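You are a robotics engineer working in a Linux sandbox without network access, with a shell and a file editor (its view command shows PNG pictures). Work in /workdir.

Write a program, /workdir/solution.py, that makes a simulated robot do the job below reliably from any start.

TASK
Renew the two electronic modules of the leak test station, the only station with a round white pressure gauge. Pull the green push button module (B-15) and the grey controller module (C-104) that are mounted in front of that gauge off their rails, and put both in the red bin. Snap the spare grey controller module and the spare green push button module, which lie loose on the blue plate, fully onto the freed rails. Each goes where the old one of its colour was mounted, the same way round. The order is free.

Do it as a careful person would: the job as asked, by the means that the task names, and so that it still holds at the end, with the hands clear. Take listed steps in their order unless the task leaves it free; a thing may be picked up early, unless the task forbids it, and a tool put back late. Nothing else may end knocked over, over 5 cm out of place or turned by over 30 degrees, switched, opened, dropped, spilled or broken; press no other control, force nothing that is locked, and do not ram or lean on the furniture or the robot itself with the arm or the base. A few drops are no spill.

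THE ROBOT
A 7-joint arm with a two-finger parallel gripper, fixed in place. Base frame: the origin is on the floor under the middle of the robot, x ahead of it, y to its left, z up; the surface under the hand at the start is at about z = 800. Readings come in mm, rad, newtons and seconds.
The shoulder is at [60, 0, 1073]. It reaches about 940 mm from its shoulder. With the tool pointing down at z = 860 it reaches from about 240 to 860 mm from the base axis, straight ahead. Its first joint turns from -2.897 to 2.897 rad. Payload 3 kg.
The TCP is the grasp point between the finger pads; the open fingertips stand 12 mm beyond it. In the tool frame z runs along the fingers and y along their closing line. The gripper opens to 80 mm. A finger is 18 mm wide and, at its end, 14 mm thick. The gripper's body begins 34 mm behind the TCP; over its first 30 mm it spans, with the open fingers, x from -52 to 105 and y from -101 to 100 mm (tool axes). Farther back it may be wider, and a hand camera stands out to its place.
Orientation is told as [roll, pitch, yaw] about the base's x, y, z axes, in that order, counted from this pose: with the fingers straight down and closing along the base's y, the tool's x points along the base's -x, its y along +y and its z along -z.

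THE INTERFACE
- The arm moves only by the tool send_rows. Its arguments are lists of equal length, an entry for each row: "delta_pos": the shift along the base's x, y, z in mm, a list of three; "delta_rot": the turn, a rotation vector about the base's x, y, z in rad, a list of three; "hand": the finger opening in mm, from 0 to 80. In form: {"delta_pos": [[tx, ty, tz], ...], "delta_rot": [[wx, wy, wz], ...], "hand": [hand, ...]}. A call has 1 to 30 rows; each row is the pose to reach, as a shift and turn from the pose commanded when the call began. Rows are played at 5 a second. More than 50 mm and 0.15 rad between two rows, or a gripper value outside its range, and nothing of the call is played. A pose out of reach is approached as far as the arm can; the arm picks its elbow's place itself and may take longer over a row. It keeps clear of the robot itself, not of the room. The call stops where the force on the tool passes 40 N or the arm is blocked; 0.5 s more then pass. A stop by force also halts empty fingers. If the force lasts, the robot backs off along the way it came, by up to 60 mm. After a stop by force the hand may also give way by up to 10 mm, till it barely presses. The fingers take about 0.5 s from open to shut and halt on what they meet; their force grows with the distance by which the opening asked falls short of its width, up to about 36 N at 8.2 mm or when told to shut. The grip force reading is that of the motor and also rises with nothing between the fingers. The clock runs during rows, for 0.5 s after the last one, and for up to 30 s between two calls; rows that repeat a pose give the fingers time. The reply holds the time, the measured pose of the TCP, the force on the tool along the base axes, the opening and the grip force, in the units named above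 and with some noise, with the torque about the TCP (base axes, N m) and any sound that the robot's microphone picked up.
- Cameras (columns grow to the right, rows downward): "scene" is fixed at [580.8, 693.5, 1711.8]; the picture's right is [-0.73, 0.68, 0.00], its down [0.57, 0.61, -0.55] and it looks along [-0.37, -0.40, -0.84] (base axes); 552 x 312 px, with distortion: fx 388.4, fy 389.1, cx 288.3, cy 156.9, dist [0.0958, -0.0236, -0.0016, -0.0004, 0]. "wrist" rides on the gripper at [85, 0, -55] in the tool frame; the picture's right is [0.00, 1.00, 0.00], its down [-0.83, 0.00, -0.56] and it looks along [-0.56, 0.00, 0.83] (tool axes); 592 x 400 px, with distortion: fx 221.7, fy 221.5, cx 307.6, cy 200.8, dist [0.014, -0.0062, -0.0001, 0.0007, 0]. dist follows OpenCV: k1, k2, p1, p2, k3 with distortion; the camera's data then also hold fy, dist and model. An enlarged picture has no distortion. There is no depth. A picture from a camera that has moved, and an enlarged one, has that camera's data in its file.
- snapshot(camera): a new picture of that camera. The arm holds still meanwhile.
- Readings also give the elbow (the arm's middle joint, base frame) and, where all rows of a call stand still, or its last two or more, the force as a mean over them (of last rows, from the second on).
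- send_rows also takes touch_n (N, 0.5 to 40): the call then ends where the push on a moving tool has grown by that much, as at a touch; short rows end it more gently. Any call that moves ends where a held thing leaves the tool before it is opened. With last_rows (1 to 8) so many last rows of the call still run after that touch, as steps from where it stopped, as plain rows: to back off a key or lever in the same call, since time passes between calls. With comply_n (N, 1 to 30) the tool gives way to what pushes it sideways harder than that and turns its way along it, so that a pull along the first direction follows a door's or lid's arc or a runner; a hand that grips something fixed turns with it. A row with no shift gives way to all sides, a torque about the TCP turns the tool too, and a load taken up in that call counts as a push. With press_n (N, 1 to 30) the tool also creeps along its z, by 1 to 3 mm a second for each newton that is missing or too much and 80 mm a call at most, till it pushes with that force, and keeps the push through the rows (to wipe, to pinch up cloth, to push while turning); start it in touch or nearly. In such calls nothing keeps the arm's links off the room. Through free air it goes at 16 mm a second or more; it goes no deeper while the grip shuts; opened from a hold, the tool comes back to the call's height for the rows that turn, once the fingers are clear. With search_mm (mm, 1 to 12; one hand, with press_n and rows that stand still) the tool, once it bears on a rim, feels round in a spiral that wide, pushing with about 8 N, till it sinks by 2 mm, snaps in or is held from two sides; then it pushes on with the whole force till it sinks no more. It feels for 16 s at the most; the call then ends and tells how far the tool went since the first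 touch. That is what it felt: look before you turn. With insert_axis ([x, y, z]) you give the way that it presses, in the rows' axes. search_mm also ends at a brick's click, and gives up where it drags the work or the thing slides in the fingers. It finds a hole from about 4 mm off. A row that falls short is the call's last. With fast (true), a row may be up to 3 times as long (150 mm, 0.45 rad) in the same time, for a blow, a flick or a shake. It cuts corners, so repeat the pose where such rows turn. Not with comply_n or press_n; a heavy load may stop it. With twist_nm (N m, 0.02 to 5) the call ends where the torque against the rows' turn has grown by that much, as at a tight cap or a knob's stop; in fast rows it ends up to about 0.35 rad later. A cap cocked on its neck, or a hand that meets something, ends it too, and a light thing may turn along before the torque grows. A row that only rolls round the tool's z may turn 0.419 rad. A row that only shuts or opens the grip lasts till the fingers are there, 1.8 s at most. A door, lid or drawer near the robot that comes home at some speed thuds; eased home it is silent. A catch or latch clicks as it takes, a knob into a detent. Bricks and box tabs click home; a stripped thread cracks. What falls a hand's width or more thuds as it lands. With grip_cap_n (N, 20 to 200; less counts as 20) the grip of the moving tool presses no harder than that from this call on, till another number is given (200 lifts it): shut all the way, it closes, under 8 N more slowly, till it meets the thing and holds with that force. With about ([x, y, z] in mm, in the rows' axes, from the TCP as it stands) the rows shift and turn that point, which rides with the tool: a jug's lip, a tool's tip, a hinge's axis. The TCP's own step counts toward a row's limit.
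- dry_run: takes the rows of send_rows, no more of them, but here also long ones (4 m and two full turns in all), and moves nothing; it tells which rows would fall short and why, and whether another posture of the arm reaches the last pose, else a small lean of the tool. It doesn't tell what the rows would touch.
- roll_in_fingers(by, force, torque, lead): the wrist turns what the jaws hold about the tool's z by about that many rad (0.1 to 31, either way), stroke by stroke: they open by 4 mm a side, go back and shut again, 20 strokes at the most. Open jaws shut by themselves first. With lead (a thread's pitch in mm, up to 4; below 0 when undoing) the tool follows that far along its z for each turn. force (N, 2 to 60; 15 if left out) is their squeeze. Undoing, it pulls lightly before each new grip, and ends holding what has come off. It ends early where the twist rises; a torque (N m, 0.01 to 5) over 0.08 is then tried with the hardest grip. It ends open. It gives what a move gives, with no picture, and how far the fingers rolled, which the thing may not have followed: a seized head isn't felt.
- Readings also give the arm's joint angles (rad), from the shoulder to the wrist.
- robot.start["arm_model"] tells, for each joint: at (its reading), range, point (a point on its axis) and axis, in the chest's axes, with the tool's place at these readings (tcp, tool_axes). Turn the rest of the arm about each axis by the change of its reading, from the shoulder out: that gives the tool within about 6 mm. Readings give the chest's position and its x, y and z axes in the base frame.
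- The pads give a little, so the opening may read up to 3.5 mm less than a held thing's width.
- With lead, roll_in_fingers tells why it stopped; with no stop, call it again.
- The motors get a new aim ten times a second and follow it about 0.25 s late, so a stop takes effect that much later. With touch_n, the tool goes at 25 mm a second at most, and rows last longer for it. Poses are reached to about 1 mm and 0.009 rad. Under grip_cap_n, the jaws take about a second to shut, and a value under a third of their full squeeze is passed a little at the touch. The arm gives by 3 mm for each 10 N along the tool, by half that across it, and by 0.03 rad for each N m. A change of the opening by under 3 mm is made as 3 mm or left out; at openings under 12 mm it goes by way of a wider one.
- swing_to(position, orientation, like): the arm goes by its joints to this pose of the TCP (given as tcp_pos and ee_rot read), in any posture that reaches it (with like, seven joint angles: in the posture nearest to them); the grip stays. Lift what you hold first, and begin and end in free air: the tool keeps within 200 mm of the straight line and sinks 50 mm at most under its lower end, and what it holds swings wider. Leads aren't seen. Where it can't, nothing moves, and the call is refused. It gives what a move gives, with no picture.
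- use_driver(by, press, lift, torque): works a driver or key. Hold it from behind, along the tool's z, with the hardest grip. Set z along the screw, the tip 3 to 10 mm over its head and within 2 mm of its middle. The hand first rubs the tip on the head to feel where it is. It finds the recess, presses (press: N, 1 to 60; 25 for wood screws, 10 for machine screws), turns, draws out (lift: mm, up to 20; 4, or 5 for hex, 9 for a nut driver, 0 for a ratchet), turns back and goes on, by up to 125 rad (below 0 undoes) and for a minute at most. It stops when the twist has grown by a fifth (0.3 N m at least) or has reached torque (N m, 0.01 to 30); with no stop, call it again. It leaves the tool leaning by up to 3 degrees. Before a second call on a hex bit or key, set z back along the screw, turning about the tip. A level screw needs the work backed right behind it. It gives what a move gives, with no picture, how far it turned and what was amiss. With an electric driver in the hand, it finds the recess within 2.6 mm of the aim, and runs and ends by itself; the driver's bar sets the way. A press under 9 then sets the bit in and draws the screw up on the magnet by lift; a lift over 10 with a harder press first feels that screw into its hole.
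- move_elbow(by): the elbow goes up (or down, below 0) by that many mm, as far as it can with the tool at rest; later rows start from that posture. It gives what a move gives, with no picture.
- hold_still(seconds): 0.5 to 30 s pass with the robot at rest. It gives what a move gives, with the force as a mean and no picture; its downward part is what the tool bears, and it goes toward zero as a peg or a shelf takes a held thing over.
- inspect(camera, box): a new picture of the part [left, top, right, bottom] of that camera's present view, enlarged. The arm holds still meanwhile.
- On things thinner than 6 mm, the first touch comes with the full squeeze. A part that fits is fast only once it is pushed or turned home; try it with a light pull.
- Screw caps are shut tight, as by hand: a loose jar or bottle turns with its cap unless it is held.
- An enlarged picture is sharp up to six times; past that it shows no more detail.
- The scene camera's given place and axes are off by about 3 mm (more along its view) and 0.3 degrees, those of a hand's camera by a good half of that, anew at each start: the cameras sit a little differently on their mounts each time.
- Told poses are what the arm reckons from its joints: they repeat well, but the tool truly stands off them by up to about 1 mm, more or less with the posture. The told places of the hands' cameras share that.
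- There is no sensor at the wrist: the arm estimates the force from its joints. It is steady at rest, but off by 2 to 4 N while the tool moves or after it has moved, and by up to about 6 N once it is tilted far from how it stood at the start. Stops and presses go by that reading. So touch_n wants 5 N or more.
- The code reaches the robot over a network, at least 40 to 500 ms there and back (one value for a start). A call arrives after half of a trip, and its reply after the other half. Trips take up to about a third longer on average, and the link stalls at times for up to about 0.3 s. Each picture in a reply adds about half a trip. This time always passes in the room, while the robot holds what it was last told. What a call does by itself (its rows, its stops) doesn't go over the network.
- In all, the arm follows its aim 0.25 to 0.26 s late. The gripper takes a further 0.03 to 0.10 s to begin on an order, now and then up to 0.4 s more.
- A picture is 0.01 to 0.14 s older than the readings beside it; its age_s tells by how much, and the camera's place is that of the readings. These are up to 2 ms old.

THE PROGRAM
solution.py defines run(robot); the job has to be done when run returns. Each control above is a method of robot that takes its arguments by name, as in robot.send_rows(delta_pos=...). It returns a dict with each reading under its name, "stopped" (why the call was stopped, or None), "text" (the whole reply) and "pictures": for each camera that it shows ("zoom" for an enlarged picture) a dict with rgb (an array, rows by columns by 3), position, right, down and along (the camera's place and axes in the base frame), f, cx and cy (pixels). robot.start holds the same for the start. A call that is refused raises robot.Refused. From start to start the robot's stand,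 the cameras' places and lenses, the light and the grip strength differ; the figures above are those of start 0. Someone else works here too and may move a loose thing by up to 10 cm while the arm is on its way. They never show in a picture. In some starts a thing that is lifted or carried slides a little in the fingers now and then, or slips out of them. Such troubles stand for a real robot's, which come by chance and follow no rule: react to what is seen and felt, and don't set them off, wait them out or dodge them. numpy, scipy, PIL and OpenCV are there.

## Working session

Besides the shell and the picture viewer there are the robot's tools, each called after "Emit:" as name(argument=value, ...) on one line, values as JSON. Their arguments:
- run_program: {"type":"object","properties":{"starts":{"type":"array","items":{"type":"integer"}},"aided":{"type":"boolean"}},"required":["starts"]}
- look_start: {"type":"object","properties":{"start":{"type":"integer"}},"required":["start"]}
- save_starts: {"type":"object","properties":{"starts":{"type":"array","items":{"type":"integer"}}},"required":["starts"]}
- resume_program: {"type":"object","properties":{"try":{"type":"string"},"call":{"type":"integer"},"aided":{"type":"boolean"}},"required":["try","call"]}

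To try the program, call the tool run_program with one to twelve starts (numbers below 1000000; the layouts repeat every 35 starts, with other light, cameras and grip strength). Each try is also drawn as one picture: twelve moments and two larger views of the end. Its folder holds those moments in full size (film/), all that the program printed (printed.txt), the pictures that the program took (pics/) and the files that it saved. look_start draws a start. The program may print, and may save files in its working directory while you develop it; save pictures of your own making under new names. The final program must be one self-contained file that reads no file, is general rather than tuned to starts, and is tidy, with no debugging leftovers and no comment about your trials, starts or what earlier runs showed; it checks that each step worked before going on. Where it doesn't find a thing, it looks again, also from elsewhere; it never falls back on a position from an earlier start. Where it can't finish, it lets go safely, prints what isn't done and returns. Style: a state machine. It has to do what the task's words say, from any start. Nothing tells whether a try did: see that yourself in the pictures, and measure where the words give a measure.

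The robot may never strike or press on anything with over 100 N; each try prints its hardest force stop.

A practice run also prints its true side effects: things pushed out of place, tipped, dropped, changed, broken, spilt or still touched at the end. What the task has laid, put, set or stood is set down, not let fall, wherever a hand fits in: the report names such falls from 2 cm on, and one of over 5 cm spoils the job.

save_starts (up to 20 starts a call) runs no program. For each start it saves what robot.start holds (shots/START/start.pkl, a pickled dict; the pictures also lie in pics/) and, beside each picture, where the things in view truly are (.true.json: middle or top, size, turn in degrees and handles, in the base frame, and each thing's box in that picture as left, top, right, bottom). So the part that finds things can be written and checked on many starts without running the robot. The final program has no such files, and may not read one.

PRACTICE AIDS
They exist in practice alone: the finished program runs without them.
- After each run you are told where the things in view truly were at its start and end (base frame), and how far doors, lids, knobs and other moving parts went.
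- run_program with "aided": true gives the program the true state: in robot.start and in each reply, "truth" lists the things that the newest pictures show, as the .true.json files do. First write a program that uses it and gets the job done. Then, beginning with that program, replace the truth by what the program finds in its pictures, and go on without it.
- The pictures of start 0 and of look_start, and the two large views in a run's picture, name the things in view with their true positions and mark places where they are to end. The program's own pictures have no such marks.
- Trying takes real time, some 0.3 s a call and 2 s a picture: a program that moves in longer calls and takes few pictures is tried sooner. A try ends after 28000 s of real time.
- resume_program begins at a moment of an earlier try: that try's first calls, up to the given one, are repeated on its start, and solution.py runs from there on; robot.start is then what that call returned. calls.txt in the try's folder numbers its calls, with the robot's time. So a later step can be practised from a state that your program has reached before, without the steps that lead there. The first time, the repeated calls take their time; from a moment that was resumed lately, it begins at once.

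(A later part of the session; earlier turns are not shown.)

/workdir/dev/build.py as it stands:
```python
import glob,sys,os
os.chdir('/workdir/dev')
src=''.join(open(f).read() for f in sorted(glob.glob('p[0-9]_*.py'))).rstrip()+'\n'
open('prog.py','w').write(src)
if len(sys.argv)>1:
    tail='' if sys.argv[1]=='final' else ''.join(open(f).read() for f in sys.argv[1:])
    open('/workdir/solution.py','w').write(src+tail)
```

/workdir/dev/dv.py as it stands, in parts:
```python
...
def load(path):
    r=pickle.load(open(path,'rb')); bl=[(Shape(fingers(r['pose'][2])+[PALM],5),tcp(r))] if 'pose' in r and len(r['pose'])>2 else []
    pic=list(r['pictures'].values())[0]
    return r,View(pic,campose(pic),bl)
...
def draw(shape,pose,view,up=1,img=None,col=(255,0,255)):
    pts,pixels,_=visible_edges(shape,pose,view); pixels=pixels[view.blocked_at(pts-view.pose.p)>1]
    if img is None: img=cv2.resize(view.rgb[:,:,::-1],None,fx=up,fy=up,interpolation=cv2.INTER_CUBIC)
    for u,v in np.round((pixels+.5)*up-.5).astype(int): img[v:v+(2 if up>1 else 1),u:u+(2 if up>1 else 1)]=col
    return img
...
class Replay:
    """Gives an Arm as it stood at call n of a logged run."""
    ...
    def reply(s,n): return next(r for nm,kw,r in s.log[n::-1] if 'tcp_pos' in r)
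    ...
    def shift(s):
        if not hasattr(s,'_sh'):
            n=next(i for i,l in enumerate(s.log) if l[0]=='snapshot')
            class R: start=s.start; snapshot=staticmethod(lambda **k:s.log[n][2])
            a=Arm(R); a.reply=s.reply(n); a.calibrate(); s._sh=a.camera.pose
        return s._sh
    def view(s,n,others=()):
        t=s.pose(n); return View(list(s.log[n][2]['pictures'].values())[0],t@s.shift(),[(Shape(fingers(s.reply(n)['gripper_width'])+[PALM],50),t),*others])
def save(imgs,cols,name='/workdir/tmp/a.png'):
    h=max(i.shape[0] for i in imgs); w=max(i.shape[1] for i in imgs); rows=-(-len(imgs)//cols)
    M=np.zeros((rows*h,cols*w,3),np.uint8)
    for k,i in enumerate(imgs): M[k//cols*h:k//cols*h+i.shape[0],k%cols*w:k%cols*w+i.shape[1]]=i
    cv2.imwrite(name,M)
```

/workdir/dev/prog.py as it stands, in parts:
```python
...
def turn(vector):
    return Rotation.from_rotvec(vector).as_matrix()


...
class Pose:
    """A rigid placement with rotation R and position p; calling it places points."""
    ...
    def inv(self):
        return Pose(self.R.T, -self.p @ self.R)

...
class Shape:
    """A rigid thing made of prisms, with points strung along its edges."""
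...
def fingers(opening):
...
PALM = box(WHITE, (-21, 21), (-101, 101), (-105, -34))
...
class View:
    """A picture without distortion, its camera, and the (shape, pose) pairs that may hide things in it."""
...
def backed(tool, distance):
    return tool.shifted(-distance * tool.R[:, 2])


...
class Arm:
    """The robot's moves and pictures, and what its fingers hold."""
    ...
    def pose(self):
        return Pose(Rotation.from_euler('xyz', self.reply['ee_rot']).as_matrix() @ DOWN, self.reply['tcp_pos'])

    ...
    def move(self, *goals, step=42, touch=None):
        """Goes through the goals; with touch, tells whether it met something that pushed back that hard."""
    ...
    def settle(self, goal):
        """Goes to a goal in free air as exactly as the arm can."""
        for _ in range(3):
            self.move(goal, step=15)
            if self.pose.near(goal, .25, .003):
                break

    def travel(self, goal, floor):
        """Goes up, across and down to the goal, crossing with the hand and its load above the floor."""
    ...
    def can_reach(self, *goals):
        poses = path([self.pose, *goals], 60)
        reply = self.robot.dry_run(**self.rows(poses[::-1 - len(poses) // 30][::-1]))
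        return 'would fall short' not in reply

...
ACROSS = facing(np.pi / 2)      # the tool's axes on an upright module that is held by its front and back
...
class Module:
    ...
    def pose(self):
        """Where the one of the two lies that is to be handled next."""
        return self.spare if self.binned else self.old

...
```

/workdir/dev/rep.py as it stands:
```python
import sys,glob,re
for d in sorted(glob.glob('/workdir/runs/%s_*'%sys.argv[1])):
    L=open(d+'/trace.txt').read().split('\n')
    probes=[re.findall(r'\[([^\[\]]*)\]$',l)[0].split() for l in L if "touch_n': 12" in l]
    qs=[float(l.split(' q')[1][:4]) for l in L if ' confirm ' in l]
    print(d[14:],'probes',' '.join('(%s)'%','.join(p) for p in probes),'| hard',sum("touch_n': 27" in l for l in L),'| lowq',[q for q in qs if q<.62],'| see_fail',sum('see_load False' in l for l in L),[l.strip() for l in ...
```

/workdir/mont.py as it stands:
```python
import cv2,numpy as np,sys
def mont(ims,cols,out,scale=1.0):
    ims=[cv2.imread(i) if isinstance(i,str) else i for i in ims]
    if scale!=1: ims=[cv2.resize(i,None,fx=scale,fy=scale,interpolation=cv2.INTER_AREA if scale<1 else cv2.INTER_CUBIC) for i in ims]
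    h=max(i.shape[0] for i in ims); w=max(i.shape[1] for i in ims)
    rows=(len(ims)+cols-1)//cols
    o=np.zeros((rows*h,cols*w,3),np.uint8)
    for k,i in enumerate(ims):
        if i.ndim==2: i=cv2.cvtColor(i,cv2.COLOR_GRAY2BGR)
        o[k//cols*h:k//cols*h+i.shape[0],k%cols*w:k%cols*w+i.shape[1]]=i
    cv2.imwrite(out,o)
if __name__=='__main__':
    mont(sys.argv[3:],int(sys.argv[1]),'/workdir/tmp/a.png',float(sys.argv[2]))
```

Emit:
run_program(starts=[1,13,14,15,16,17])

```text
start 1: the program ran to its end; ended at 286 s after 138 calls; force stops 0; side effects: none; picture: runs/018_start1/film.png
truly, at the start (base frame, mm): leak test button rail middle [450.0, 603.0, 878.0], turned -45.0 degrees; push button module middle [448.0, 601.0, 901.0], turned -45.0 degrees; reject bin middle [463.0, 209.0, 862.0], turned -135.0 degrees; controller module middle [365.0, 649.0, 917.0], turned -45.0 degrees; spare run switch middle [234.0, 467.0, 887.0], turned to 0.0 degrees (shut 0.0, open 70.0); leak test run switch middle [375.0, 637.0, 963.0], turned to 70.0 degrees (shut 0.0, open 70.0); leak test data plug middle [304.0, 655.0, 917.0], turned -45.0 degrees; controller module middle [224.0, 479.0, 841.0], turned -45.0 degrees; leak test start button middle [426.0, 611.0, 920.0], slid to -0.0 (shut 0.0, open 3.0); leak test stop button middle [442.0, 595.0, 920.0], slid to -0.0 (shut 0.0, open 3.0); spare start button middle [303.0, 392.0, 843.0], slid to -0.0 (shut 0.0, open 3.0); spare stop button middle [319.0, 375.0, 843.0], slid to -0.0 (shut 0.0, open 3.0); leak test data cable middle [286.0, 617.0, 847.0]; push button module middle [325.0, 381.0, 825.0], turned -45.0 degrees
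truly, at the end (base frame, mm): leak test button rail middle [450.0, 603.0, 878.0], turned -45.0 degrees; push button module middle [425.0, 215.0, 829.0], turned -135.0 degrees; reject bin middle [463.0, 209.0, 862.0], turned -135.0 degrees; leak test controller rail middle [369.0, 653.0, 878.0], turned -45.0 degrees; controller module middle [499.0, 173.0, 845.0], turned -135.0 degrees; spare run switch middle [375.0, 637.0, 963.0], turned to 0.0 degrees (shut 0.0, open 70.0); leak test stop button middle [419.0, 221.0, 848.0], slid to -0.0 (shut 0.0, open 3.0); leak test start button middle [435.0, 237.0, 848.0], slid to -0.0 (shut 0.0, open 3.0); spare stop button middle [441.0, 595.0, 919.0], slid to -0.0 (shut 0.0, open 3.0); gauging data plug middle [549.0, 467.0, 917.0], turned -45.0 degrees; spare start button middle [425.0, 611.0, 919.0], slid to -0.0 (shut 0.0, open 3.0); leak test run switch middle [488.0, 163.0, 891.0], turned to 70.0 degrees (shut 0.0, open 70.0); leak test data plug middle [304.0, 655.0, 917.0], turned -45.0 degrees; gauging data cable middle [489.0, 425.0, 855.0]
truly, parts that move: spare run switch turns from 0 (shut) to 70 (open) degrees: 0 at the start, 0 to 0 on the way, 0 at the end; leak test run switch turns from 0 (shut) to 70 (open) degrees: 70 at the start, 70 to 70 on the way, 70 at the end; leak test start button slides from 0 (shut) to 3 (open) mm: -0 at the start, -0 to -0 on the way, -0 at the end; leak test stop button slides from 0 (shut) to 3 (open) mm: -0 at the start, -0 to -0 on the way, -0 at the end; spare start button slides from 0 (shut) to 3 (open) mm: -0 at the start, -0 to -0 on the way, -0 at the end; spare stop button slides from 0 (shut) to 3 (open) mm: -0 at the start, -0 to -0 on the way, -0 at the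 end; pressure knob turns from 0 (shut) to 270 (open) degrees: 225 at the start, 225 to 225 on the way, 225 at the end; test ram slides from 0 (shut) to 36 (open) mm: -0 at the start, -0 to -0 on the way, -0 at the end
Both modules are renewed.
fist filoth taol puol biol chbi tasp sesp chse taol puol biol chbi tasp sesp chse fi

start 13: the program ran to its end; ended at 162 s after 110 calls; force stops 0; side effects: none; picture: runs/018_start13/film.png
truly, at the start (base frame, mm): leak test button rail middle [344.0, 639.0, 878.0], turned -45.0 degrees; push button module middle [342.0, 636.0, 901.0], turned -45.0 degrees; reject bin middle [357.0, 244.0, 862.0], turned -135.0 degrees; controller module middle [259.0, 684.0, 917.0], turned -45.0 degrees; spare run switch middle [128.0, 503.0, 887.0], turned to 0.0 degrees (shut 0.0, open 70.0)
truly, at the end (base frame, mm): leak test button rail middle [344.0, 639.0, 878.0], turned -45.0 degrees; push button module middle [319.0, 250.0, 829.0], turned -135.0 degrees; reject bin middle [357.0, 244.0, 862.0], turned -135.0 degrees; leak test controller rail middle [263.0, 688.0, 878.0], turned -45.0 degrees; controller module middle [259.0, 684.0, 917.0], turned -45.0 degrees; leak test start button middle [329.0, 272.0, 848.0], slid to -0.0 (shut 0.0, open 3.0); leak test stop button middle [313.0, 256.0, 848.0], slid to -0.0 (shut 0.0, open 3.0); gauging run switch middle [514.0, 485.0, 963.0], turned to 70.0 degrees (shut 0.0, open 70.0); gauging data plug middle [443.0, 502.0, 917.0], turned -45.0 degrees; gauging data cable middle [383.0, 460.0, 855.0]; spare stop button middle [213.0, 411.0, 843.0], slid to -0.0 (shut 0.0, open 3.0); spare start button middle [197.0, 427.0, 843.0], slid to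 -0.0 (shut 0.0, open 3.0); controller module middle [504.0, 496.0, 917.0], turned -45.0 degrees; gauging start button middle [549.0, 449.0, 920.0], slid to -0.0 (shut 0.0, open 3.0); push button module middle [219.0, 417.0, 825.0], turned -45.0 degrees; gauging stop button middle [566.0, 433.0, 920.0], slid to -0.0 (shut 0.0, open 3.0)
truly, parts that move: spare run switch turns from 0 (shut) to 70 (open) degrees: 0 at the start, 0 to 0 on the way, 0 at the end; leak test run switch turns from 0 (shut) to 70 (open) degrees: 70 at the start, 70 to 70 on the way, 70 at the end; leak test stop button slides from 0 (shut) to 3 (open) mm: -0 at the start, -0 to -0 on the way, -0 at the end; leak test start button slides from 0 (shut) to 3 (open) mm: -0 at the start, -0 to -0 on the way, -0 at the end; pressure knob turns from 0 (shut) to 270 (open) degrees: 225 at the start, 225 to 225 on the way, 225 at the end; gauging run switch turns from 0 (shut) to 70 (open) degrees: 70 at the start, 70 to 70 on the way, 70 at the end; test ram slides from 0 (shut) to 36 (open) mm: -0 at the start, -0 to -0 on the way, -0 at the end; spare start button slides from 0 (shut) to 3 (open) mm: -0 at the start, -0 to -0 on the way, -0 at the end
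Giving up: the spare push button module lies where the hand cannot take it.
Not done: the spare push button module is not on its rail.
Not done: the old controller module is not in the bin.
Not done: the spare controller module is not on its rail.
fist filoth taol puol biol chbi tasp tusp fi

start 14: the program ran to its end; ended at 285 s after 134 calls; force stops 0; side effects: none; picture: runs/018_start14/film.png
truly, at the start (base frame, mm): leak test button rail middle [695.0, 108.0, 878.0], turned -90.0 degrees; push button module middle [692.0, 108.0, 901.0], turned -90.0 degrees; reject bin middle [425.0, -180.0, 862.0], turned 180.0 degrees; leak test controller rail middle [673.0, 200.0, 878.0], turned -90.0 degrees; controller module middle [667.0, 200.0, 917.0], turned -90.0 degrees; spare stop button middle [441.0, 40.0, 843.0], slid to -0.0 (shut 0.0, open 3.0); spare start button middle [441.0, 63.0, 843.0], slid to -0.0 (shut 0.0, open 3.0); spare run switch middle [446.0, 165.0, 887.0], turned to 0.0 degrees (shut 0.0, open 70.0); gauging data plug middle [668.0, -58.0, 917.0], turned -90.0 degrees; push button module middle [450.0, 40.0, 825.0], turned -90.0 degrees; gauging data cable middle [596.0, -45.0, 855.0]; gauging run switch middle [706.0, -121.0, 963.0], turned to 70.0 degrees (shut 0.0, open 70.0); leak test stop button middle [683.0, 108.0, 920.0], slid to -0.0 (shut 0.0, open 3.0); leak test run switch middle [666.0, 185.0, 963.0], turned to 70.0 degrees (shut 0.0, open 70.0); controller module middle [707.0, -106.0, 917.0], turned -90.0 degrees; controller module middle [447.0, 180.0, 841.0], turned -90.0 degrees
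truly, at the end (base frame, mm): leak test button rail middle [695.0, 108.0, 878.0], turned -90.0 degrees; push button module middle [402.0, -149.0, 829.0], turned -180.0 degrees; reject bin middle [425.0, -180.0, 862.0], turned 180.0 degrees; leak test controller rail middle [673.0, 200.0, 878.0], turned -90.0 degrees; controller module middle [405.0, -224.0, 845.0], turned -179.0 degrees; spare run switch middle [667.0, 186.0, 963.0], turned to 0.0 degrees (shut 0.0, open 70.0); leak test stop button middle [402.0, -140.0, 848.0], slid to -0.0 (shut 0.0, open 3.0); leak test start button middle [425.0, -140.0, 848.0], slid to -0.0 (shut 0.0, open 3.0); spare stop button middle [683.0, 108.0, 920.0], slid to -0.0 (shut 0.0, open 3.0); leak test run switch middle [390.0, -224.0, 891.0], turned to 70.0 degrees (shut 0.0, open 70.0); gauging data plug middle [668.0, -58.0, 917.0], turned -90.0 degrees; spare start button middle [683.0, 131.0, 920.0], slid to -0.0 (shut 0.0, open 3.0); gauging data cable middle [596.0, -45.0, 855.0]; leak test data plug middle [628.0, 248.0, 917.0], turned -90.0 degrees
truly, parts that move: spare stop button slides from 0 (shut) to 3 (open) mm: -0 at the start, -0 to -0 on the way, -0 at the end; spare start button slides from 0 (shut) to 3 (open) mm: -0 at the start, -0 to -0 on the way, -0 at the end; spare run switch turns from 0 (shut) to 70 (open) degrees: 0 at the start, 0 to 0 on the way, 0 at the end; gauging run switch turns from 0 (shut) to 70 (open) degrees: 70 at the start, 70 to 70 on the way, 70 at the end; leak test stop button slides from 0 (shut) to 3 (open) mm: -0 at the start, -0 to -0 on the way, -0 at the end; leak test run switch turns from 0 (shut) to 70 (open) degrees: 70 at the start, 70 to 70 on the way, 70 at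 the end; leak test start button slides from 0 (shut) to 3 (open) mm: -0 at the start, -0 to -0 on the way, -0 at the end; test ram slides from 0 (shut) to 36 (open) mm: -0 at the start, -0 to -0 on the way, -0 at the end
Both modules are renewed.
fist filoth taol puol biol chbi tasp sesp chse taol puol biol chbi tasp sesp chse fi

start 15: the program ran to its end; ended at 326 s after 163 calls; force stops 1, the hardest at 40 N; side effects: none; picture: runs/018_start15/film.png
truly, at the start (base frame, mm): leak test button rail middle [380.0, 603.0, 878.0], turned -45.0 degrees; push button module middle [377.0, 601.0, 901.0], turned -45.0 degrees; reject bin middle [392.0, 209.0, 862.0], turned -135.0 degrees; leak test controller rail middle [299.0, 653.0, 878.0], turned -45.0 degrees; controller module middle [295.0, 649.0, 917.0], turned -45.0 degrees; gauging run switch middle [549.0, 449.0, 963.0], turned to 70.0 degrees (shut 0.0, open 70.0); gauging stop button middle [601.0, 397.0, 920.0], slid to -0.0 (shut 0.0, open 3.0); gauging data plug middle [478.0, 467.0, 917.0], turned -45.0 degrees; gauging start button middle [585.0, 414.0, 920.0], slid to -0.0 (shut 0.0, open 3.0)
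truly, at the end (base frame, mm): push button module middle [353.0, 230.0, 829.0], turned -133.0 degrees; reject bin middle [392.0, 209.0, 862.0], turned -135.0 degrees; leak test controller rail middle [299.0, 653.0, 878.0], turned -45.0 degrees; controller module middle [428.0, 169.0, 845.0], turned -134.0 degrees; spare run switch middle [304.0, 638.0, 963.0], turned to 0.0 degrees (shut 0.0, open 70.0); leak test stop button middle [347.0, 236.0, 848.0], slid to -0.0 (shut 0.0, open 3.0); leak test start button middle [363.0, 253.0, 848.0], slid to -0.0 (shut 0.0, open 3.0); spare stop button middle [371.0, 594.0, 922.0], slid to -0.0 (shut 0.0, open 3.0); spare start button middle [355.0, 610.0, 922.0], slid to -0.0 (shut 0.0, open 3.0); gauging data plug middle [478.0, 467.0, 917.0], turned -45.0 degrees; gauging data cable middle [418.0, 425.0, 855.0]; leak test data plug middle [233.0, 655.0, 917.0], turned -45.0 degrees; leak test run switch middle [417.0, 159.0, 891.0], turned to 70.0 degrees (shut 0.0, open 70.0)
truly, parts that move: gauging run switch turns from 0 (shut) to 70 (open) degrees: 70 at the start, 70 to 70 on the way, 70 at the end; gauging stop button slides from 0 (shut) to 3 (open) mm: -0 at the start, -0 to -0 on the way, -0 at the end; gauging start button slides from 0 (shut) to 3 (open) mm: -0 at the start, -0 to -0 on the way, -0 at the end; leak test run switch turns from 0 (shut) to 70 (open) degrees: 70 at the start, 70 to 70 on the way, 70 at the end; leak test start button slides from 0 (shut) to 3 (open) mm: -0 at the start, -0 to -0 on the way, -0 at the end; leak test stop button slides from 0 (shut) to 3 (open) mm: -0 at the start, -0 to -0 on the way, -0 at the end; pressure knob turns from 0 (shut) to 270 (open) degrees: 225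 at the start, 225 to 225 on the way, 225 at the end; spare run switch turns from 0 (shut) to 70 (open) degrees: 0 at the start, 0 to 0 on the way, 0 at the end
take_old: the grasp failed
take_old: the grasp failed
Both modules are renewed.
fist filoth taol taol taol puol biol chbi tasp sesp chse taol puol biol chbi tasp sesp chse fi

start 16: the program ran to its end; ended at 299 s after 133 calls; force stops 0; side effects: none; picture: runs/018_start16/film.png
truly, at the start (base frame, mm): leak test button rail middle [344.0, 568.0, 878.0], turned -45.0 degrees; push button module middle [342.0, 565.0, 901.0], turned -45.0 degrees; reject bin middle [357.0, 173.0, 862.0], turned -135.0 degrees; leak test controller rail middle [263.0, 618.0, 878.0], turned -45.0 degrees; controller module middle [259.0, 614.0, 917.0], turned -45.0 degrees; leak test run switch middle [269.0, 602.0, 963.0], turned to 70.0 degrees (shut 0.0, open 70.0); gauging run switch middle [514.0, 414.0, 963.0], turned to 70.0 degrees (shut 0.0, open 70.0); gauging data plug middle [443.0, 432.0, 917.0], turned -45.0 degrees; leak test stop button middle [336.0, 559.0, 920.0], slid to -0.0 (shut 0.0, open 3.0); leak test start button middle [319.0, 576.0, 920.0], slid to -0.0 (shut 0.0, open 3.0); spare run switch middle [128.0, 432.0, 887.0], turned to 0.0 degrees (shut 0.0, open 70.0); controller module middle [504.0, 426.0, 917.0], turned -45.0 degrees; gauging data cable middle [383.0, 389.0, 855.0]; spare stop button middle [213.0, 340.0, 843.0], slid to -0.0 (shut 0.0, open 3.0); spare start button middle [196.0, 356.0, 843.0], slid to -0.0 (shut 0.0, open 3.0); leak test data plug middle [198.0, 620.0, 917.0], turned -45.0 degrees
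truly, at the end (base frame, mm): leak test button rail middle [344.0, 568.0, 878.0], turned -45.0 degrees; push button module middle [319.0, 180.0, 829.0], turned -135.0 degrees; reject bin middle [357.0, 173.0, 862.0], turned -135.0 degrees; leak test controller rail middle [263.0, 618.0, 878.0], turned -45.0 degrees; controller module middle [392.0, 137.0, 845.0], turned -135.0 degrees; spare run switch middle [268.0, 602.0, 963.0], turned to 0.0 degrees (shut 0.0, open 70.0); leak test stop button middle [313.0, 186.0, 848.0], slid to -0.0 (shut 0.0, open 3.0); leak test start button middle [330.0, 203.0, 848.0], slid to -0.0 (shut 0.0, open 3.0); spare stop button middle [335.0, 559.0, 920.0], slid to -0.0 (shut 0.0, open 3.0); spare start button middle [318.0, 576.0, 920.0], slid to -0.0 (shut 0.0, open 3.0); gauging data plug middle [443.0, 432.0, 917.0], turned -45.0 degrees; leak test data plug middle [198.0, 620.0, 917.0], turned -45.0 degrees; leak test run switch middle [380.0, 127.0, 891.0], turned to 70.0 degrees (shut 0.0, open 70.0); gauging data cable middle [383.0, 389.0, 855.0]
truly, parts that move: leak test run switch turns from 0 (shut) to 70 (open) degrees: 70 at the start, 70 to 70 on the way, 70 at the end; gauging run switch turns from 0 (shut) to 70 (open) degrees: 70 at the start, 70 to 70 on the way, 70 at the end; leak test stop button slides from 0 (shut) to 3 (open) mm: -0 at the start, -0 to -0 on the way, -0 at the end; leak test start button slides from 0 (shut) to 3 (open) mm: -0 at the start, -0 to -0 on the way, -0 at the end; spare run switch turns from 0 (shut) to 70 (open) degrees: 0 at the start, 0 to 0 on the way, 0 at the end; spare stop button slides from 0 (shut) to 3 (open) mm: -0 at the start, -0 to -0 on the way, -0 at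 the end; spare start button slides from 0 (shut) to 3 (open) mm: -0 at the start, -0 to -0 on the way, -0 at the end; pressure knob turns from 0 (shut) to 270 (open) degrees: 225 at the start, 225 to 225 on the way, 225 at the end
Both modules are renewed.
fist filoth taol puol biol chbi tasp sesp chse taol puol biol chbi tasp sesp chse fi

start 17: the program ran to its end; ended at 175 s after 112 calls; force stops 0; side effects: none; picture: runs/018_start17/film.png
truly, at the start (base frame, mm): push button module middle [342.0, 636.0, 901.0], turned -45.0 degrees; reject bin middle [357.0, 244.0, 862.0], turned -135.0 degrees; controller module middle [259.0, 684.0, 917.0], turned -45.0 degrees; spare run switch middle [128.0, 503.0, 887.0], turned to 0.0 degrees (shut 0.0, open 70.0); controller module middle [118.0, 514.0, 841.0], turned -45.0 degrees; spare start button middle [196.0, 427.0, 843.0], slid to -0.0 (shut 0.0, open 3.0); spare stop button middle [213.0, 411.0, 843.0], slid to -0.0 (shut 0.0, open 3.0)
truly, at the end (base frame, mm): leak test button rail middle [344.0, 639.0, 878.0], turned -45.0 degrees; push button module middle [319.0, 250.0, 829.0], turned -135.0 degrees; reject bin middle [357.0, 244.0, 862.0], turned -135.0 degrees; leak test controller rail middle [263.0, 688.0, 878.0], turned -45.0 degrees; controller module middle [259.0, 684.0, 917.0], turned -45.0 degrees; leak test start button middle [329.0, 272.0, 848.0], slid to -0.0 (shut 0.0, open 3.0); leak test stop button middle [313.0, 256.0, 848.0], slid to -0.0 (shut 0.0, open 3.0); gauging run switch middle [514.0, 485.0, 963.0], turned to 70.0 degrees (shut 0.0, open 70.0); gauging data plug middle [443.0, 502.0, 917.0], turned -45.0 degrees; gauging data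 cable middle [383.0, 460.0, 855.0]; spare stop button middle [213.0, 411.0, 843.0], slid to -0.0 (shut 0.0, open 3.0); spare start button middle [196.0, 427.0, 843.0], slid to -0.0 (shut 0.0, open 3.0); controller module middle [504.0, 496.0, 917.0], turned -45.0 degrees; gauging start button middle [549.0, 449.0, 920.0], slid to -0.0 (shut 0.0, open 3.0); push button module middle [219.0, 417.0, 825.0], turned -45.0 degrees; gauging stop button middle [566.0, 433.0, 920.0], slid to -0.0 (shut 0.0, open 3.0)
truly, parts that move: spare run switch turns from 0 (shut) to 70 (open) degrees: 0 at the start, 0 to 0 on the way, 0 at the end; spare start button slides from 0 (shut) to 3 (open) mm: -0 at the start, -0 to -0 on the way, -0 at the end; spare stop button slides from 0 (shut) to 3 (open) mm: -0 at the start, -0 to -0 on the way, -0 at the end; leak test run switch turns from 0 (shut) to 70 (open) degrees: 70 at the start, 70 to 70 on the way, 70 at the end; leak test stop button slides from 0 (shut) to 3 (open) mm: -0 at the start, -0 to -0 on the way, -0 at the end; leak test start button slides from 0 (shut) to 3 (open) mm: -0 at the start, -0 to -0 on the way, -0 at the end; pressure knob turns from 0 (shut) to 270 (open) degrees: 225 at the start, 225 to 225 on the way, 225 at the end; gauging run switch turns from 0 (shut) to 70 (open) degrees: 70 at the start, 70 to 70 on the way, 70 at the end
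Giving up: the spare push button module lies where the hand cannot take it.
Not done: the spare push button module is not on its rail.
Not done: the old controller module is not in the bin.
Not done: the spare controller module is not on its rail.
fist filoth taol puol biol chbi tasp tusp fi
```

```bash
cd /workdir && python3 dev/rep.py 018; sed -n '1,75p' runs/018_start15/trace.txt | grep -v find_standing | cut -c1-160; python3 - <<'E'
import pickle
L=pickle.load(open('/workdir/runs/018_start13/log.pkl','rb'))
k=0
for n,(nm,kw,r) in enumerate(L):
    if nm=='dry_run' and k<4: k+=1; print(n,len(kw['hand']),r['text'][:420].replace('\n',' / '))
E
```

```text
018_start1 probes (-0.2,0.8,3.3) (-0.4,-0.4,4.1) | hard 0 | lowq [0.61, 0.4, 0.26, 0.2] | see_fail 0 []
018_start13 probes  | hard 0 | lowq [] | see_fail 0 ["!! Stuck('the spare push button module lies where the hand cannot take it')"]
018_start14 probes (-0.2,0.,3.) (0.1,0.4,3.5) | hard 0 | lowq [] | see_fail 0 []
018_start15 probes (-0.3,0.2,4.5) (-1.5,0.6,4.3) | hard 1 | lowq [0.6] | see_fail 0 ["!! Retry('the grasp failed')", "!! Retry('the grasp failed')"]
018_start16 probes (-0.1,0.3,2.6) (0.2,0.1,4.4) | hard 0 | lowq [] | see_fail 0 []
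018_start17 probes  | hard 0 | lowq [] | see_fail 0 ["!! Stuck('the spare push button module lies where the hand cannot take it')"]
#0 0 find_station push
  #4 find_gauge [ 430.3  788.1 1030.4] cam [ 82.2   0.8 -55.5] 1s
  #7 confirm [381.5 600.3 874.4][ 0.   0.  44.4] q0.74 0s
  #9 confirm [301.8 652.  872.7][ 0.   0.  44.5] q0.83 0s
#9 6.7 find_loose_things push
  #13 confirm [395.  208.5 798.2][ 0.   0.  44.9] q0.67 0s
  #15 confirm [258.3 381.7 797.2][ 0.   0.  44.9] q0.75 0s
  #17 confirm [160.  481.5 796.5][ 0.   0.  44.9] q0.83 0s
#17 23.8 take_old push
  #19 confirm [376.6 605.2 873.5][-0.4  0.1 44.9] q0.86 0s
    #20 62.2 [382.2 598.8 946.1] F [-0.6  0.8  1.7] w 80.1 {'touch_n': 7}  [] 
  #21 confirm [376.5 605.2 873.6][-0.2  0.  44.9] q0.83 0s
    #25 69.3 [383.7 599.1 905.1] F [-1.4 -0.3  0.7] w 80.1 {'touch_n': 7} stopped in row 13: the force on the tool passed it [] 
  #28 confirm [394.9 208.4 798.3][ 0.  0. 45.] q0.63 0s
  #29 confirm [258.5 382.1 797.5][ 0.   0.  44.9] q0.73 0s
  #30 confirm [160.3 481.9 796.7][ 0.   0.  44.8] q0.83 0s
  !! Retry('the grasp failed')
#30 75.1 take_old push
  #32 confirm [376.4 605.2 873.5][-0.2  0.1 44.9] q0.87 0s
    #33 83.6 [383.  599.1 945.5] F [-0.4  0.   1.3] w 80.1 {'touch_n': 7}  [] 
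  #34 confirm [376.5 605.4 873.5][-0.2  0.1 44.8] q0.83 0s
    #38 90.9 [383.2 598.1 903.7] F [0.  0.9 1.6] w 80.1 {'touch_n': 7} stopped in row 13: touch b [] 
  #41 confirm [395.6 207.9 798.6][ 0.  0. 45.] q0.64 0s
  #42 confirm [258.7 381.4 797.6][ 0.   0.  44.9] q0.73 0s
  #43 confirm [160.3 481.1 796.8][ 0.   0.  44.9] q0.82 0s
  !! Retry('the grasp failed')
#43 96.7 take_old push
  #45 confirm [376.4 605.1 873.3][-0.3  0.  44.9] q0.86 0s
    #46 105.1 [382.8 599.  945.5] F [-1.2  0.4  0.1] w 80.1 {'touch_n': 7}  [] 
  #47 confirm [376.6 605.2 873.6][-0.2  0.  44.8] q0.83 0s
    #51 112.5 [383.7 598.6 902.7] F [0.3 0.  2.1] w 80.1 {'touch_n': 7} stopped in row 13: touch b [] 
  #54 see_load True [-2.6 -9.6 28.9][ 0.1  0.2 -0.3] 0s
#54 115.3 pull_old push
    #55 118.2 [382.7 599.3 916.8] F [-0.7  0.3  0.7] w 70.7 {}  ['heard: pop'] 
#55 118.2 bin_old push
  #57 choose_release [-16.7  41.9  50. ][ 6.3 18.9 -0. ] 2s
  #59 see_load True [-2.8 -9.7 28.6][-0.4  0.2 -0.3] 0s
  #60 confirm [395.1 209.3 798. ][ 0.  0. 45.] q0.78 0s
    #64 137.3 [353.  227.7 855.5] F [0.1 0.2 0.2] w 70.7 {'touch_n': 7}  [] 
    #65 139.6 [353.2 227.7 845.9] F [-0.9  0.5  1.7] w 70.7 {'touch_n': 7} stopped in row 8: touch by [] 
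    #67 144.2 [353.6 227.7 895.6] F [-0.3 -0.1 -0.8] w 80.1 {'touch_n': 14}  [] 
#67 144.2 check_bin push
  #70 confirm [357.3 230.4 801.6][  0.   0. -43.] q0.66 0s
#70 146.3 take_spare push
  #73 confirm [253.4 386.  797.3][-0.1  0.  45. ] q0.88 0s
    #74 157.4 [260.3 379.4 869.2] F [-0.6 -0.2  1.6] w 80.1 {'touch_n': 7}  [] 
  #75 confirm [253.3 386.1 797.3][-0.   0.1 45. ] q0.85 0s
    #79 164.5 [260.  380.4 824.2] F [-1.1  0.   1. ] w 80.1 {'touch_n': 7}  [] 
#81 167.3 seat_spare push
  #83 see_load True [-2.6 -9.  26.7][-0.2  0.2 -0.3] 0s
    #87 177.6 [381.7 597.4 909.7] F [-1.4  1.3 -0.2] w 70.7 {'touch_n': 7}  [] [ 0.3 -0.5  9.1]
  #88 see_load True [-2.6 -9.1 26.8][-0.2  0.2 -0.3] 0s
    #92 184.3 [380.6 597.1 905.1] F [-1.3 -1.2  1.3] w 70.7 {'touch_n': 12} stopped in row 12: touch b [] [-0.3  0.2  4.5]
    #93 188.5 [380.8 596.9 903.1] F [-1.6 -1.8 -1.1] w 70.7 {'touch_n': 21} stopped in row 18: touch b [] [-0.3  0.2  2.6]
  #94 see_load True [-2.6 -9.  26.8][-0.1  0.2 -0.3] 0s
    #95 193.5 [380.7 596.9 902. ] F [-3.3 -5.8  1.1] w 70.7 {'touch_n': 27} stopped in row 20: touch b [] [-0.2  0.2  1.5]
  #96 see_load True [-2.6 -9.  26.8][-0.2  0.2 -0.3] 0s
    #97 196.6 [380.8 596.9 902.3] F [-2.6 -2.6  0.5] w 70.7 {'touch_n': 6} stopped in row 10: touch b [] [-0.3  0.2  1.8]
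  #97 push_home True [-0.3  0.2  1.8] 0s
    #99 201.2 [380.6 598.  952.4] F [-0.4  1.1  0.2] w 80.1 {'touch_n': 14}  [] [ 0.1  0.8 51.7]
#99 201.2 check_seat push
  #101 confirm [376.4 605.5 875.8][ 0.9 -0.5 44.9] q0.87 0s
#101 202.5 take_old cont
  #103 confirm [301.1 649.4 874.4][-4.1 -1.4 44.4] q0.60 0s
    #104 207.9 [296.6 655.4 985. ] F [-0.4  0.7  0.8] w 80.1 {'touch_n': 7}  [] 
  #105 confirm [296.7 655.5 873.4][-0.4 -0.6 44.8] q0.80 0s
    #109 215.0 [295.5 655.9 940. ] F [-0.6  0.5  2.5] w 80.1 {'touch_n': 7}  [] 
  #112 see_load True [-2.6 -1.4 65.3][0.1 0.4 0.3] 2s
#112 217.8 pull_old cont
32 20 every row is in reach
46 16 would fall short: row 8, 9, 10, 11, 12, 13, 14, 15 (row 8: the arm would meet the robot's body; short by 19.0 mm and 0.122 rad; another posture of the arm reaches the last pose)
47 18 would fall short: row 3, 4, 5, 6, 7, 8, 9, 10, 11 (row 3: the arm would meet the robot's body; short by 7.0 mm and 0.052 rad; another posture of the arm reaches the last pose)
48 18 would fall short: row 3, 4, 5, 6, 7, 8, 9, 10, 11, 12 (row 3: the arm would meet the robot's body; short by 12.0 mm and 0.087 rad; another posture of the arm reaches the last pose)
```

```bash
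cd /workdir/dev && python3 - <<'E'
import pickle,numpy as np
np.set_printoptions(suppress=True,precision=2,linewidth=200)
for run in ('018_start13','018_start16'):
  L=pickle.load(open('/workdir/runs/%s/log.pkl'%run,'rb'))
  for n,(nm,kw,r) in enumerate(L):
    if 'tcp_pos' in r and n<52 and (n==0 or np.abs(kw['delta_pos'][-1]).max()>60): print(n,r['tcp_pos'],r['ee_rot'],r['joint angles'],r['elbow'])
  print(L[0][2]['chest axes'],L[0][2]['chest position'])
print([ (j['range']) for j in L[0][2]['arm_model']['joints']] if 'joints' in L[0][2]['arm_model'] else L[0][2]['arm_model'].keys())
E
cat > t12.py <<'E'
from dv import *
ims=[]
for run in ('018_start15','018_start1'):
  R=Replay(run); n=next(i for i,l in enumerate(R.log) if l[0]=='snapshot'); print(R.shift().p)
  shape=Shape(fingers(R.reply(n)['gripper_width']),1)
  for k in (0,n):
    v=View(R.log[k][2]['pictures']['wrist'],R.shift(),[(Shape([PALM],50),Pose())])
    ims.append(draw(shape,Pose(),v,2)[440:800])
save(ims,1)
E
python3 t12.py
```

```text
0 [-160.8, 457.8, 1221.0] [0.002, 0.0, 0.002] [1.738, -0.175, 0.257, 1.876, 0.044, 1.433, 1.983] [35.0, 19.9, 1398.1]
1 [-86.9, 369.7, 1280.1] [-0.002, -0.299, 1.8] [2.457, -0.716, -0.321, 2.232, -0.33, 1.326, 0.419] [190.9, -74.1, 1363.2]
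6 [273.3, 568.0, 1230.8] [0.004, -0.002, 1.124] [2.119, 0.288, -1.08, 1.452, 0.257, 1.55, -0.073] [56.0, 145.9, 1365.0]
11 [159.6, 377.5, 1236.1] [-0.003, 0.0, 0.779] [2.168, -0.675, -0.597, 2.145, -0.363, 1.585, 0.897] [180.0, -93.1, 1362.0]
19 [348.5, 629.4, 993.4] [0.002, -0.004, 2.36] [1.777, 0.681, -0.831, 1.524, 0.532, 1.175, -1.511] [69.9, 249.0, 1283.9]
31 [305.2, 587.7, 981.6] [0.0, 0.0, 2.351] [1.951, 0.524, -0.888, 1.808, 0.468, 1.037, -1.468] [43.9, 211.9, 1321.0]
33 [316.0, 247.4, 999.0] [0.0, 0.443, 0.787] [2.627, 0.635, -1.936, 2.431, 0.456, 1.468, -0.473] [-44.9, 147.9, 1345.0]
39 [316.7, 247.6, 857.5] [-0.005, 0.438, 0.785] [2.208, 0.536, -1.37, 2.527, 0.576, 1.077, -0.466] [21.1, 189.0, 1335.9]
43 [364.8, 295.9, 1074.2] [0.0, 0.0, 0.787] [2.709, 0.799, -2.112, 2.407, 0.693, 1.297, -0.579] [-89.0, 147.0, 1324.1]
[[1.0, 0.0, 0.0], [0.0, 1.0, 0.0], [0.0, 0.0, 1.0]] [-0.1, 0.1, 1072.9]
0 [280.6, 370.5, 1229.4] [0.0, 0.0, 0.002] [0.988, -0.401, 0.037, 2.082, 0.014, 1.461, 1.019] [30.8, -38.1, 1396.1]
1 [229.4, 302.6, 1279.6] [0.0, -0.3, 0.92] [1.196, -0.829, -0.066, 2.34, -0.119, 1.337, 0.236] [0.1, -167.1, 1347.0]
5 [257.0, 500.3, 1230.3] [0.002, 0.0, 1.1] [1.244, -0.073, -0.047, 1.745, -0.002, 1.468, 0.096] [82.9, 55.1, 1394.0]
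10 [159.2, 308.3, 1236.9] [0.002, -0.002, 0.782] [1.262, -0.73, -0.002, 2.307, 0.0, 1.562, 0.478] [14.8, -142.0, 1363.0]
18 [346.8, 560.6, 993.8] [-0.002, 0.005, 2.359] [1.337, 0.328, -0.258, 1.845, 0.093, 0.981, -1.321] [122.0, 168.0, 1346.2]
30 [304.9, 517.4, 982.1] [0.011, -0.002, 2.358] [1.363, 0.183, -0.243, 2.079, 0.061, 0.895, -1.274] [107.2, 129.0, 1368.9]
32 [314.8, 180.1, 999.7] [-0.002, 0.443, 0.792] [1.066, -0.384, -0.405, 2.592, -0.185, 1.358, 0.01] [65.0, -57.9, 1394.0]
38 [316.9, 177.7, 856.5] [0.0, 0.443, 0.786] [1.089, -0.016, -0.456, 2.702, -0.093, 0.895, -0.077] [123.9, 44.0, 1390.0]
42 [364.8, 226.3, 1074.3] [0.004, -0.002, 0.785] [1.03, -0.56, -0.361, 2.578, -0.208, 1.101, 0.028] [32.2, -102.9, 1382.1]
46 [224.0, 340.9, 917.4] [0.0, -0.002, 2.351] [1.562, -0.25, -0.476, 2.78, -0.201, 0.595, -1.086] [98.0, -7.0, 1396.9]
[[1.0, 0.0004, 0.0], [-0.0004, 1.0, 0.0], [0.0, 0.0, 1.0]] [0.0, -0.0, 1072.9]
dict_keys(['at', 'range', 'point', 'axis', 'slides', 'tcp', 'tool_axes'])
[ 82.22948422   0.75356299 -55.49518053]
[ 81.91491924  -0.35283058 -52.71334509]
```

View /workdir/tmp/a.png

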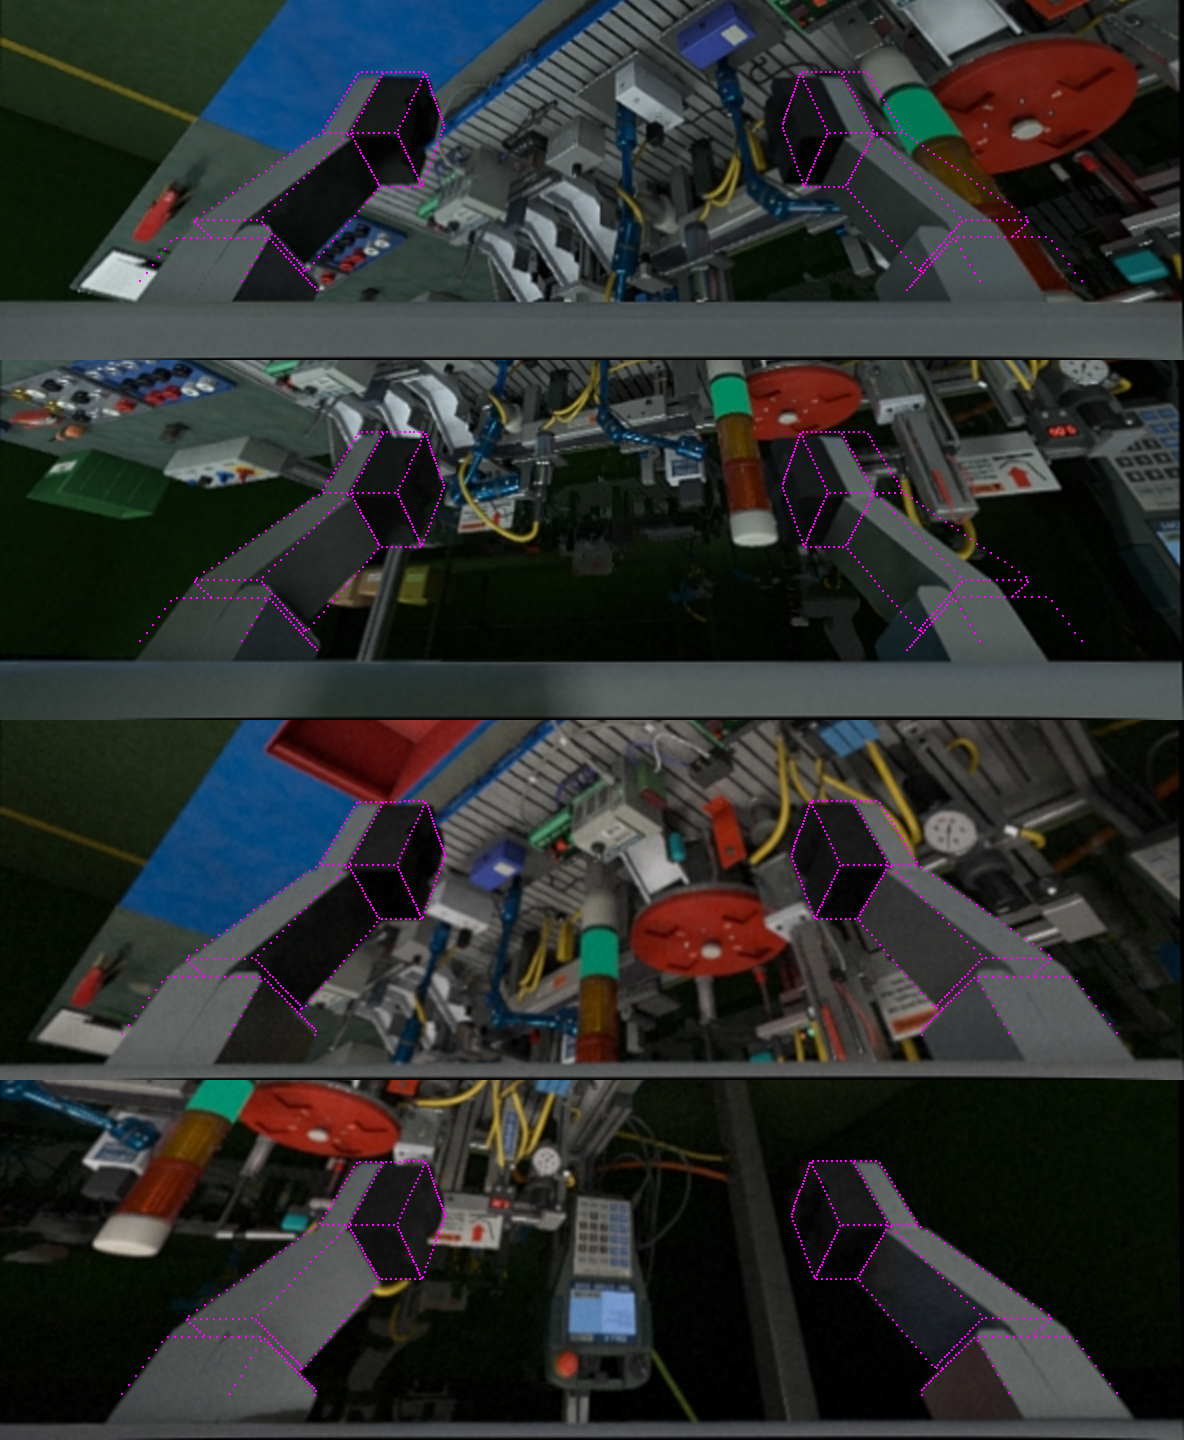

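```bash
cd /workdir/dev
grep -A1 -m1 "touch_n': 7" ../runs/018_start13/trace.txt | tail -1; grep -m1 see_load ../runs/018_start13/trace.txt; grep -B3 -m1 see_load ../runs/018_start13/trace.txt | head -2
cat > x_t1.py <<'E'

def run(robot):
    np.set_printoptions(precision=1, suppress=True)
    robot.start['pictures'] = robot.snapshot(camera='wrist')['pictures']
    arm = Arm(robot)
    r = robot.move_elbow(by=200); arm.reply = r
    print(r['joint angles'], r['elbow'], r['tcp_pos'], r['time_s'] - robot.start['time_s'])
    spare = Pose(turn(Z * np.pi / 4), (219, 417, 800))
    g = Pose(ACROSS, (0, -9, 27))
    print(arm.can_reach(backed(spare @ g, 90), spare @ g))
    mount = Pose(turn(Z * np.pi / 4), (341.7, 636.2, 876.2))
    arm.travel(mount @ Pose(ACROSS, (0, -9, 60)), 980)
    for y in (0, -3, -5, -6, -7, -8, -9, -10):
        arm.settle(mount @ Pose(ACROSS, (0, y, 35)))
        hit = arm.move(mount @ Pose(ACROSS, (0, y, 20)), step=.7, touch=5)
        print(y, hit, mount.inv(arm.pose.p))
E
python3 build.py x_t1.py
```

```text
  #22 confirm [341.9 636.2 876.2][-0.  -0.2 45. ] q0.86 0s
  #29 see_load True [ 0.2 -8.9 26.8][-0.3  0.  -0.2] 0s
    #21 71.8 [348.1 630.1 948.7] F [ 0.7  0.1 -1.2] w 80.1 {'touch_n': 7}  [] 
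  #22 confirm [341.9 636.2 876.2][-0.  -0.2 45. ] q0.86 0s
```

Emit:
resume_program(try="018_start13", call=45)

```text
start 13: the program ran to its end; ended at 196 s after 35 calls; force stops 2, the hardest at 40 N; side effects: none; picture: runs/019_start13/film.png
truly, at the start (base frame, mm): leak test button rail middle [344.0, 639.0, 878.0], turned -45.0 degrees; push button module middle [342.0, 636.0, 901.0], turned -45.0 degrees; reject bin middle [357.0, 244.0, 862.0], turned -135.0 degrees; controller module middle [259.0, 684.0, 917.0], turned -45.0 degrees; spare run switch middle [128.0, 503.0, 887.0], turned to 0.0 degrees (shut 0.0, open 70.0)
truly, at the end (base frame, mm): leak test button rail middle [344.0, 639.0, 878.0], turned -45.0 degrees; push button module middle [319.0, 250.0, 829.0], turned -135.0 degrees; reject bin middle [357.0, 244.0, 862.0], turned -135.0 degrees; leak test controller rail middle [263.0, 688.0, 878.0], turned -45.0 degrees; controller module middle [259.0, 684.0, 917.0], turned -45.0 degrees; valve lead middle [427.0, 722.0, 939.0]; gauging data plug middle [443.0, 502.0, 917.0], turned -45.0 degrees; leak test data cable middle [180.0, 653.0, 847.0]; gauging data cable middle [383.0, 460.0, 855.0]; controller module middle [504.0, 496.0, 917.0], turned -45.0 degrees; gauging run switch middle [514.0, 485.0, 963.0], turned to 70.0 degrees (shut 0.0, open 70.0); push button module middle [219.0, 417.0, 825.0], turned -45.0 degrees; controller module middle [118.0, 514.0, 841.0], turned -45.0 degrees; pressure knob middle [411.0, 841.0, 1080.0], turned to 225.0 degrees (shut 0.0, open 270.0); leak test start button middle [329.0, 272.0, 848.0], slid to -0.0 (shut 0.0, open 3.0); leak test stop button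 middle [313.0, 256.0, 848.0], slid to -0.0 (shut 0.0, open 3.0)
truly, parts that move: spare run switch turns from 0 (shut) to 70 (open) degrees: 0 at the start, 0 to 0 on the way, 0 at the end; leak test run switch turns from 0 (shut) to 70 (open) degrees: 70 at the start, 70 to 70 on the way, 70 at the end; leak test stop button slides from 0 (shut) to 3 (open) mm: -0 at the start, -0 to -0 on the way, -0 at the end; leak test start button slides from 0 (shut) to 3 (open) mm: -0 at the start, -0 to -0 on the way, -0 at the end; pressure knob turns from 0 (shut) to 270 (open) degrees: 225 at the start, 225 to 225 on the way, 225 at the end; gauging run switch turns from 0 (shut) to 70 (open) degrees: 70 at the start, 70 to 70 on the way, 70 at the end; test ram slides from 0 (shut) to 36 (open) mm: -0 at the start, -0 to -0 on the way, -0 at the end; gauging start button slides from 0 (shut) to 3 (open) mm: -0 at the start, -0 to -0 on the way, -0 at the end
[2.831, 0.679, -2.187, 2.421, 0.578, 1.218, -0.487] [-73.0, 113.1, 1349.0] [365.1, 295.9, 1074.3] 2.299999999999997
False
0 True [ 0.1  0.1 33.4]
-3 True [ 0.2 -2.9 32.4]
-5 True [-0.6 -5.7 25.9]
-6 True [ 0.1 -6.4 23.7]
-7 True [ 0.1 -7.4 24.4]
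-8 True [ 0.2 -7.7 22.4]
-9 True [-0.1 -9.4 21.7]
-10 False [-0.8 -9.3 20.2]
```

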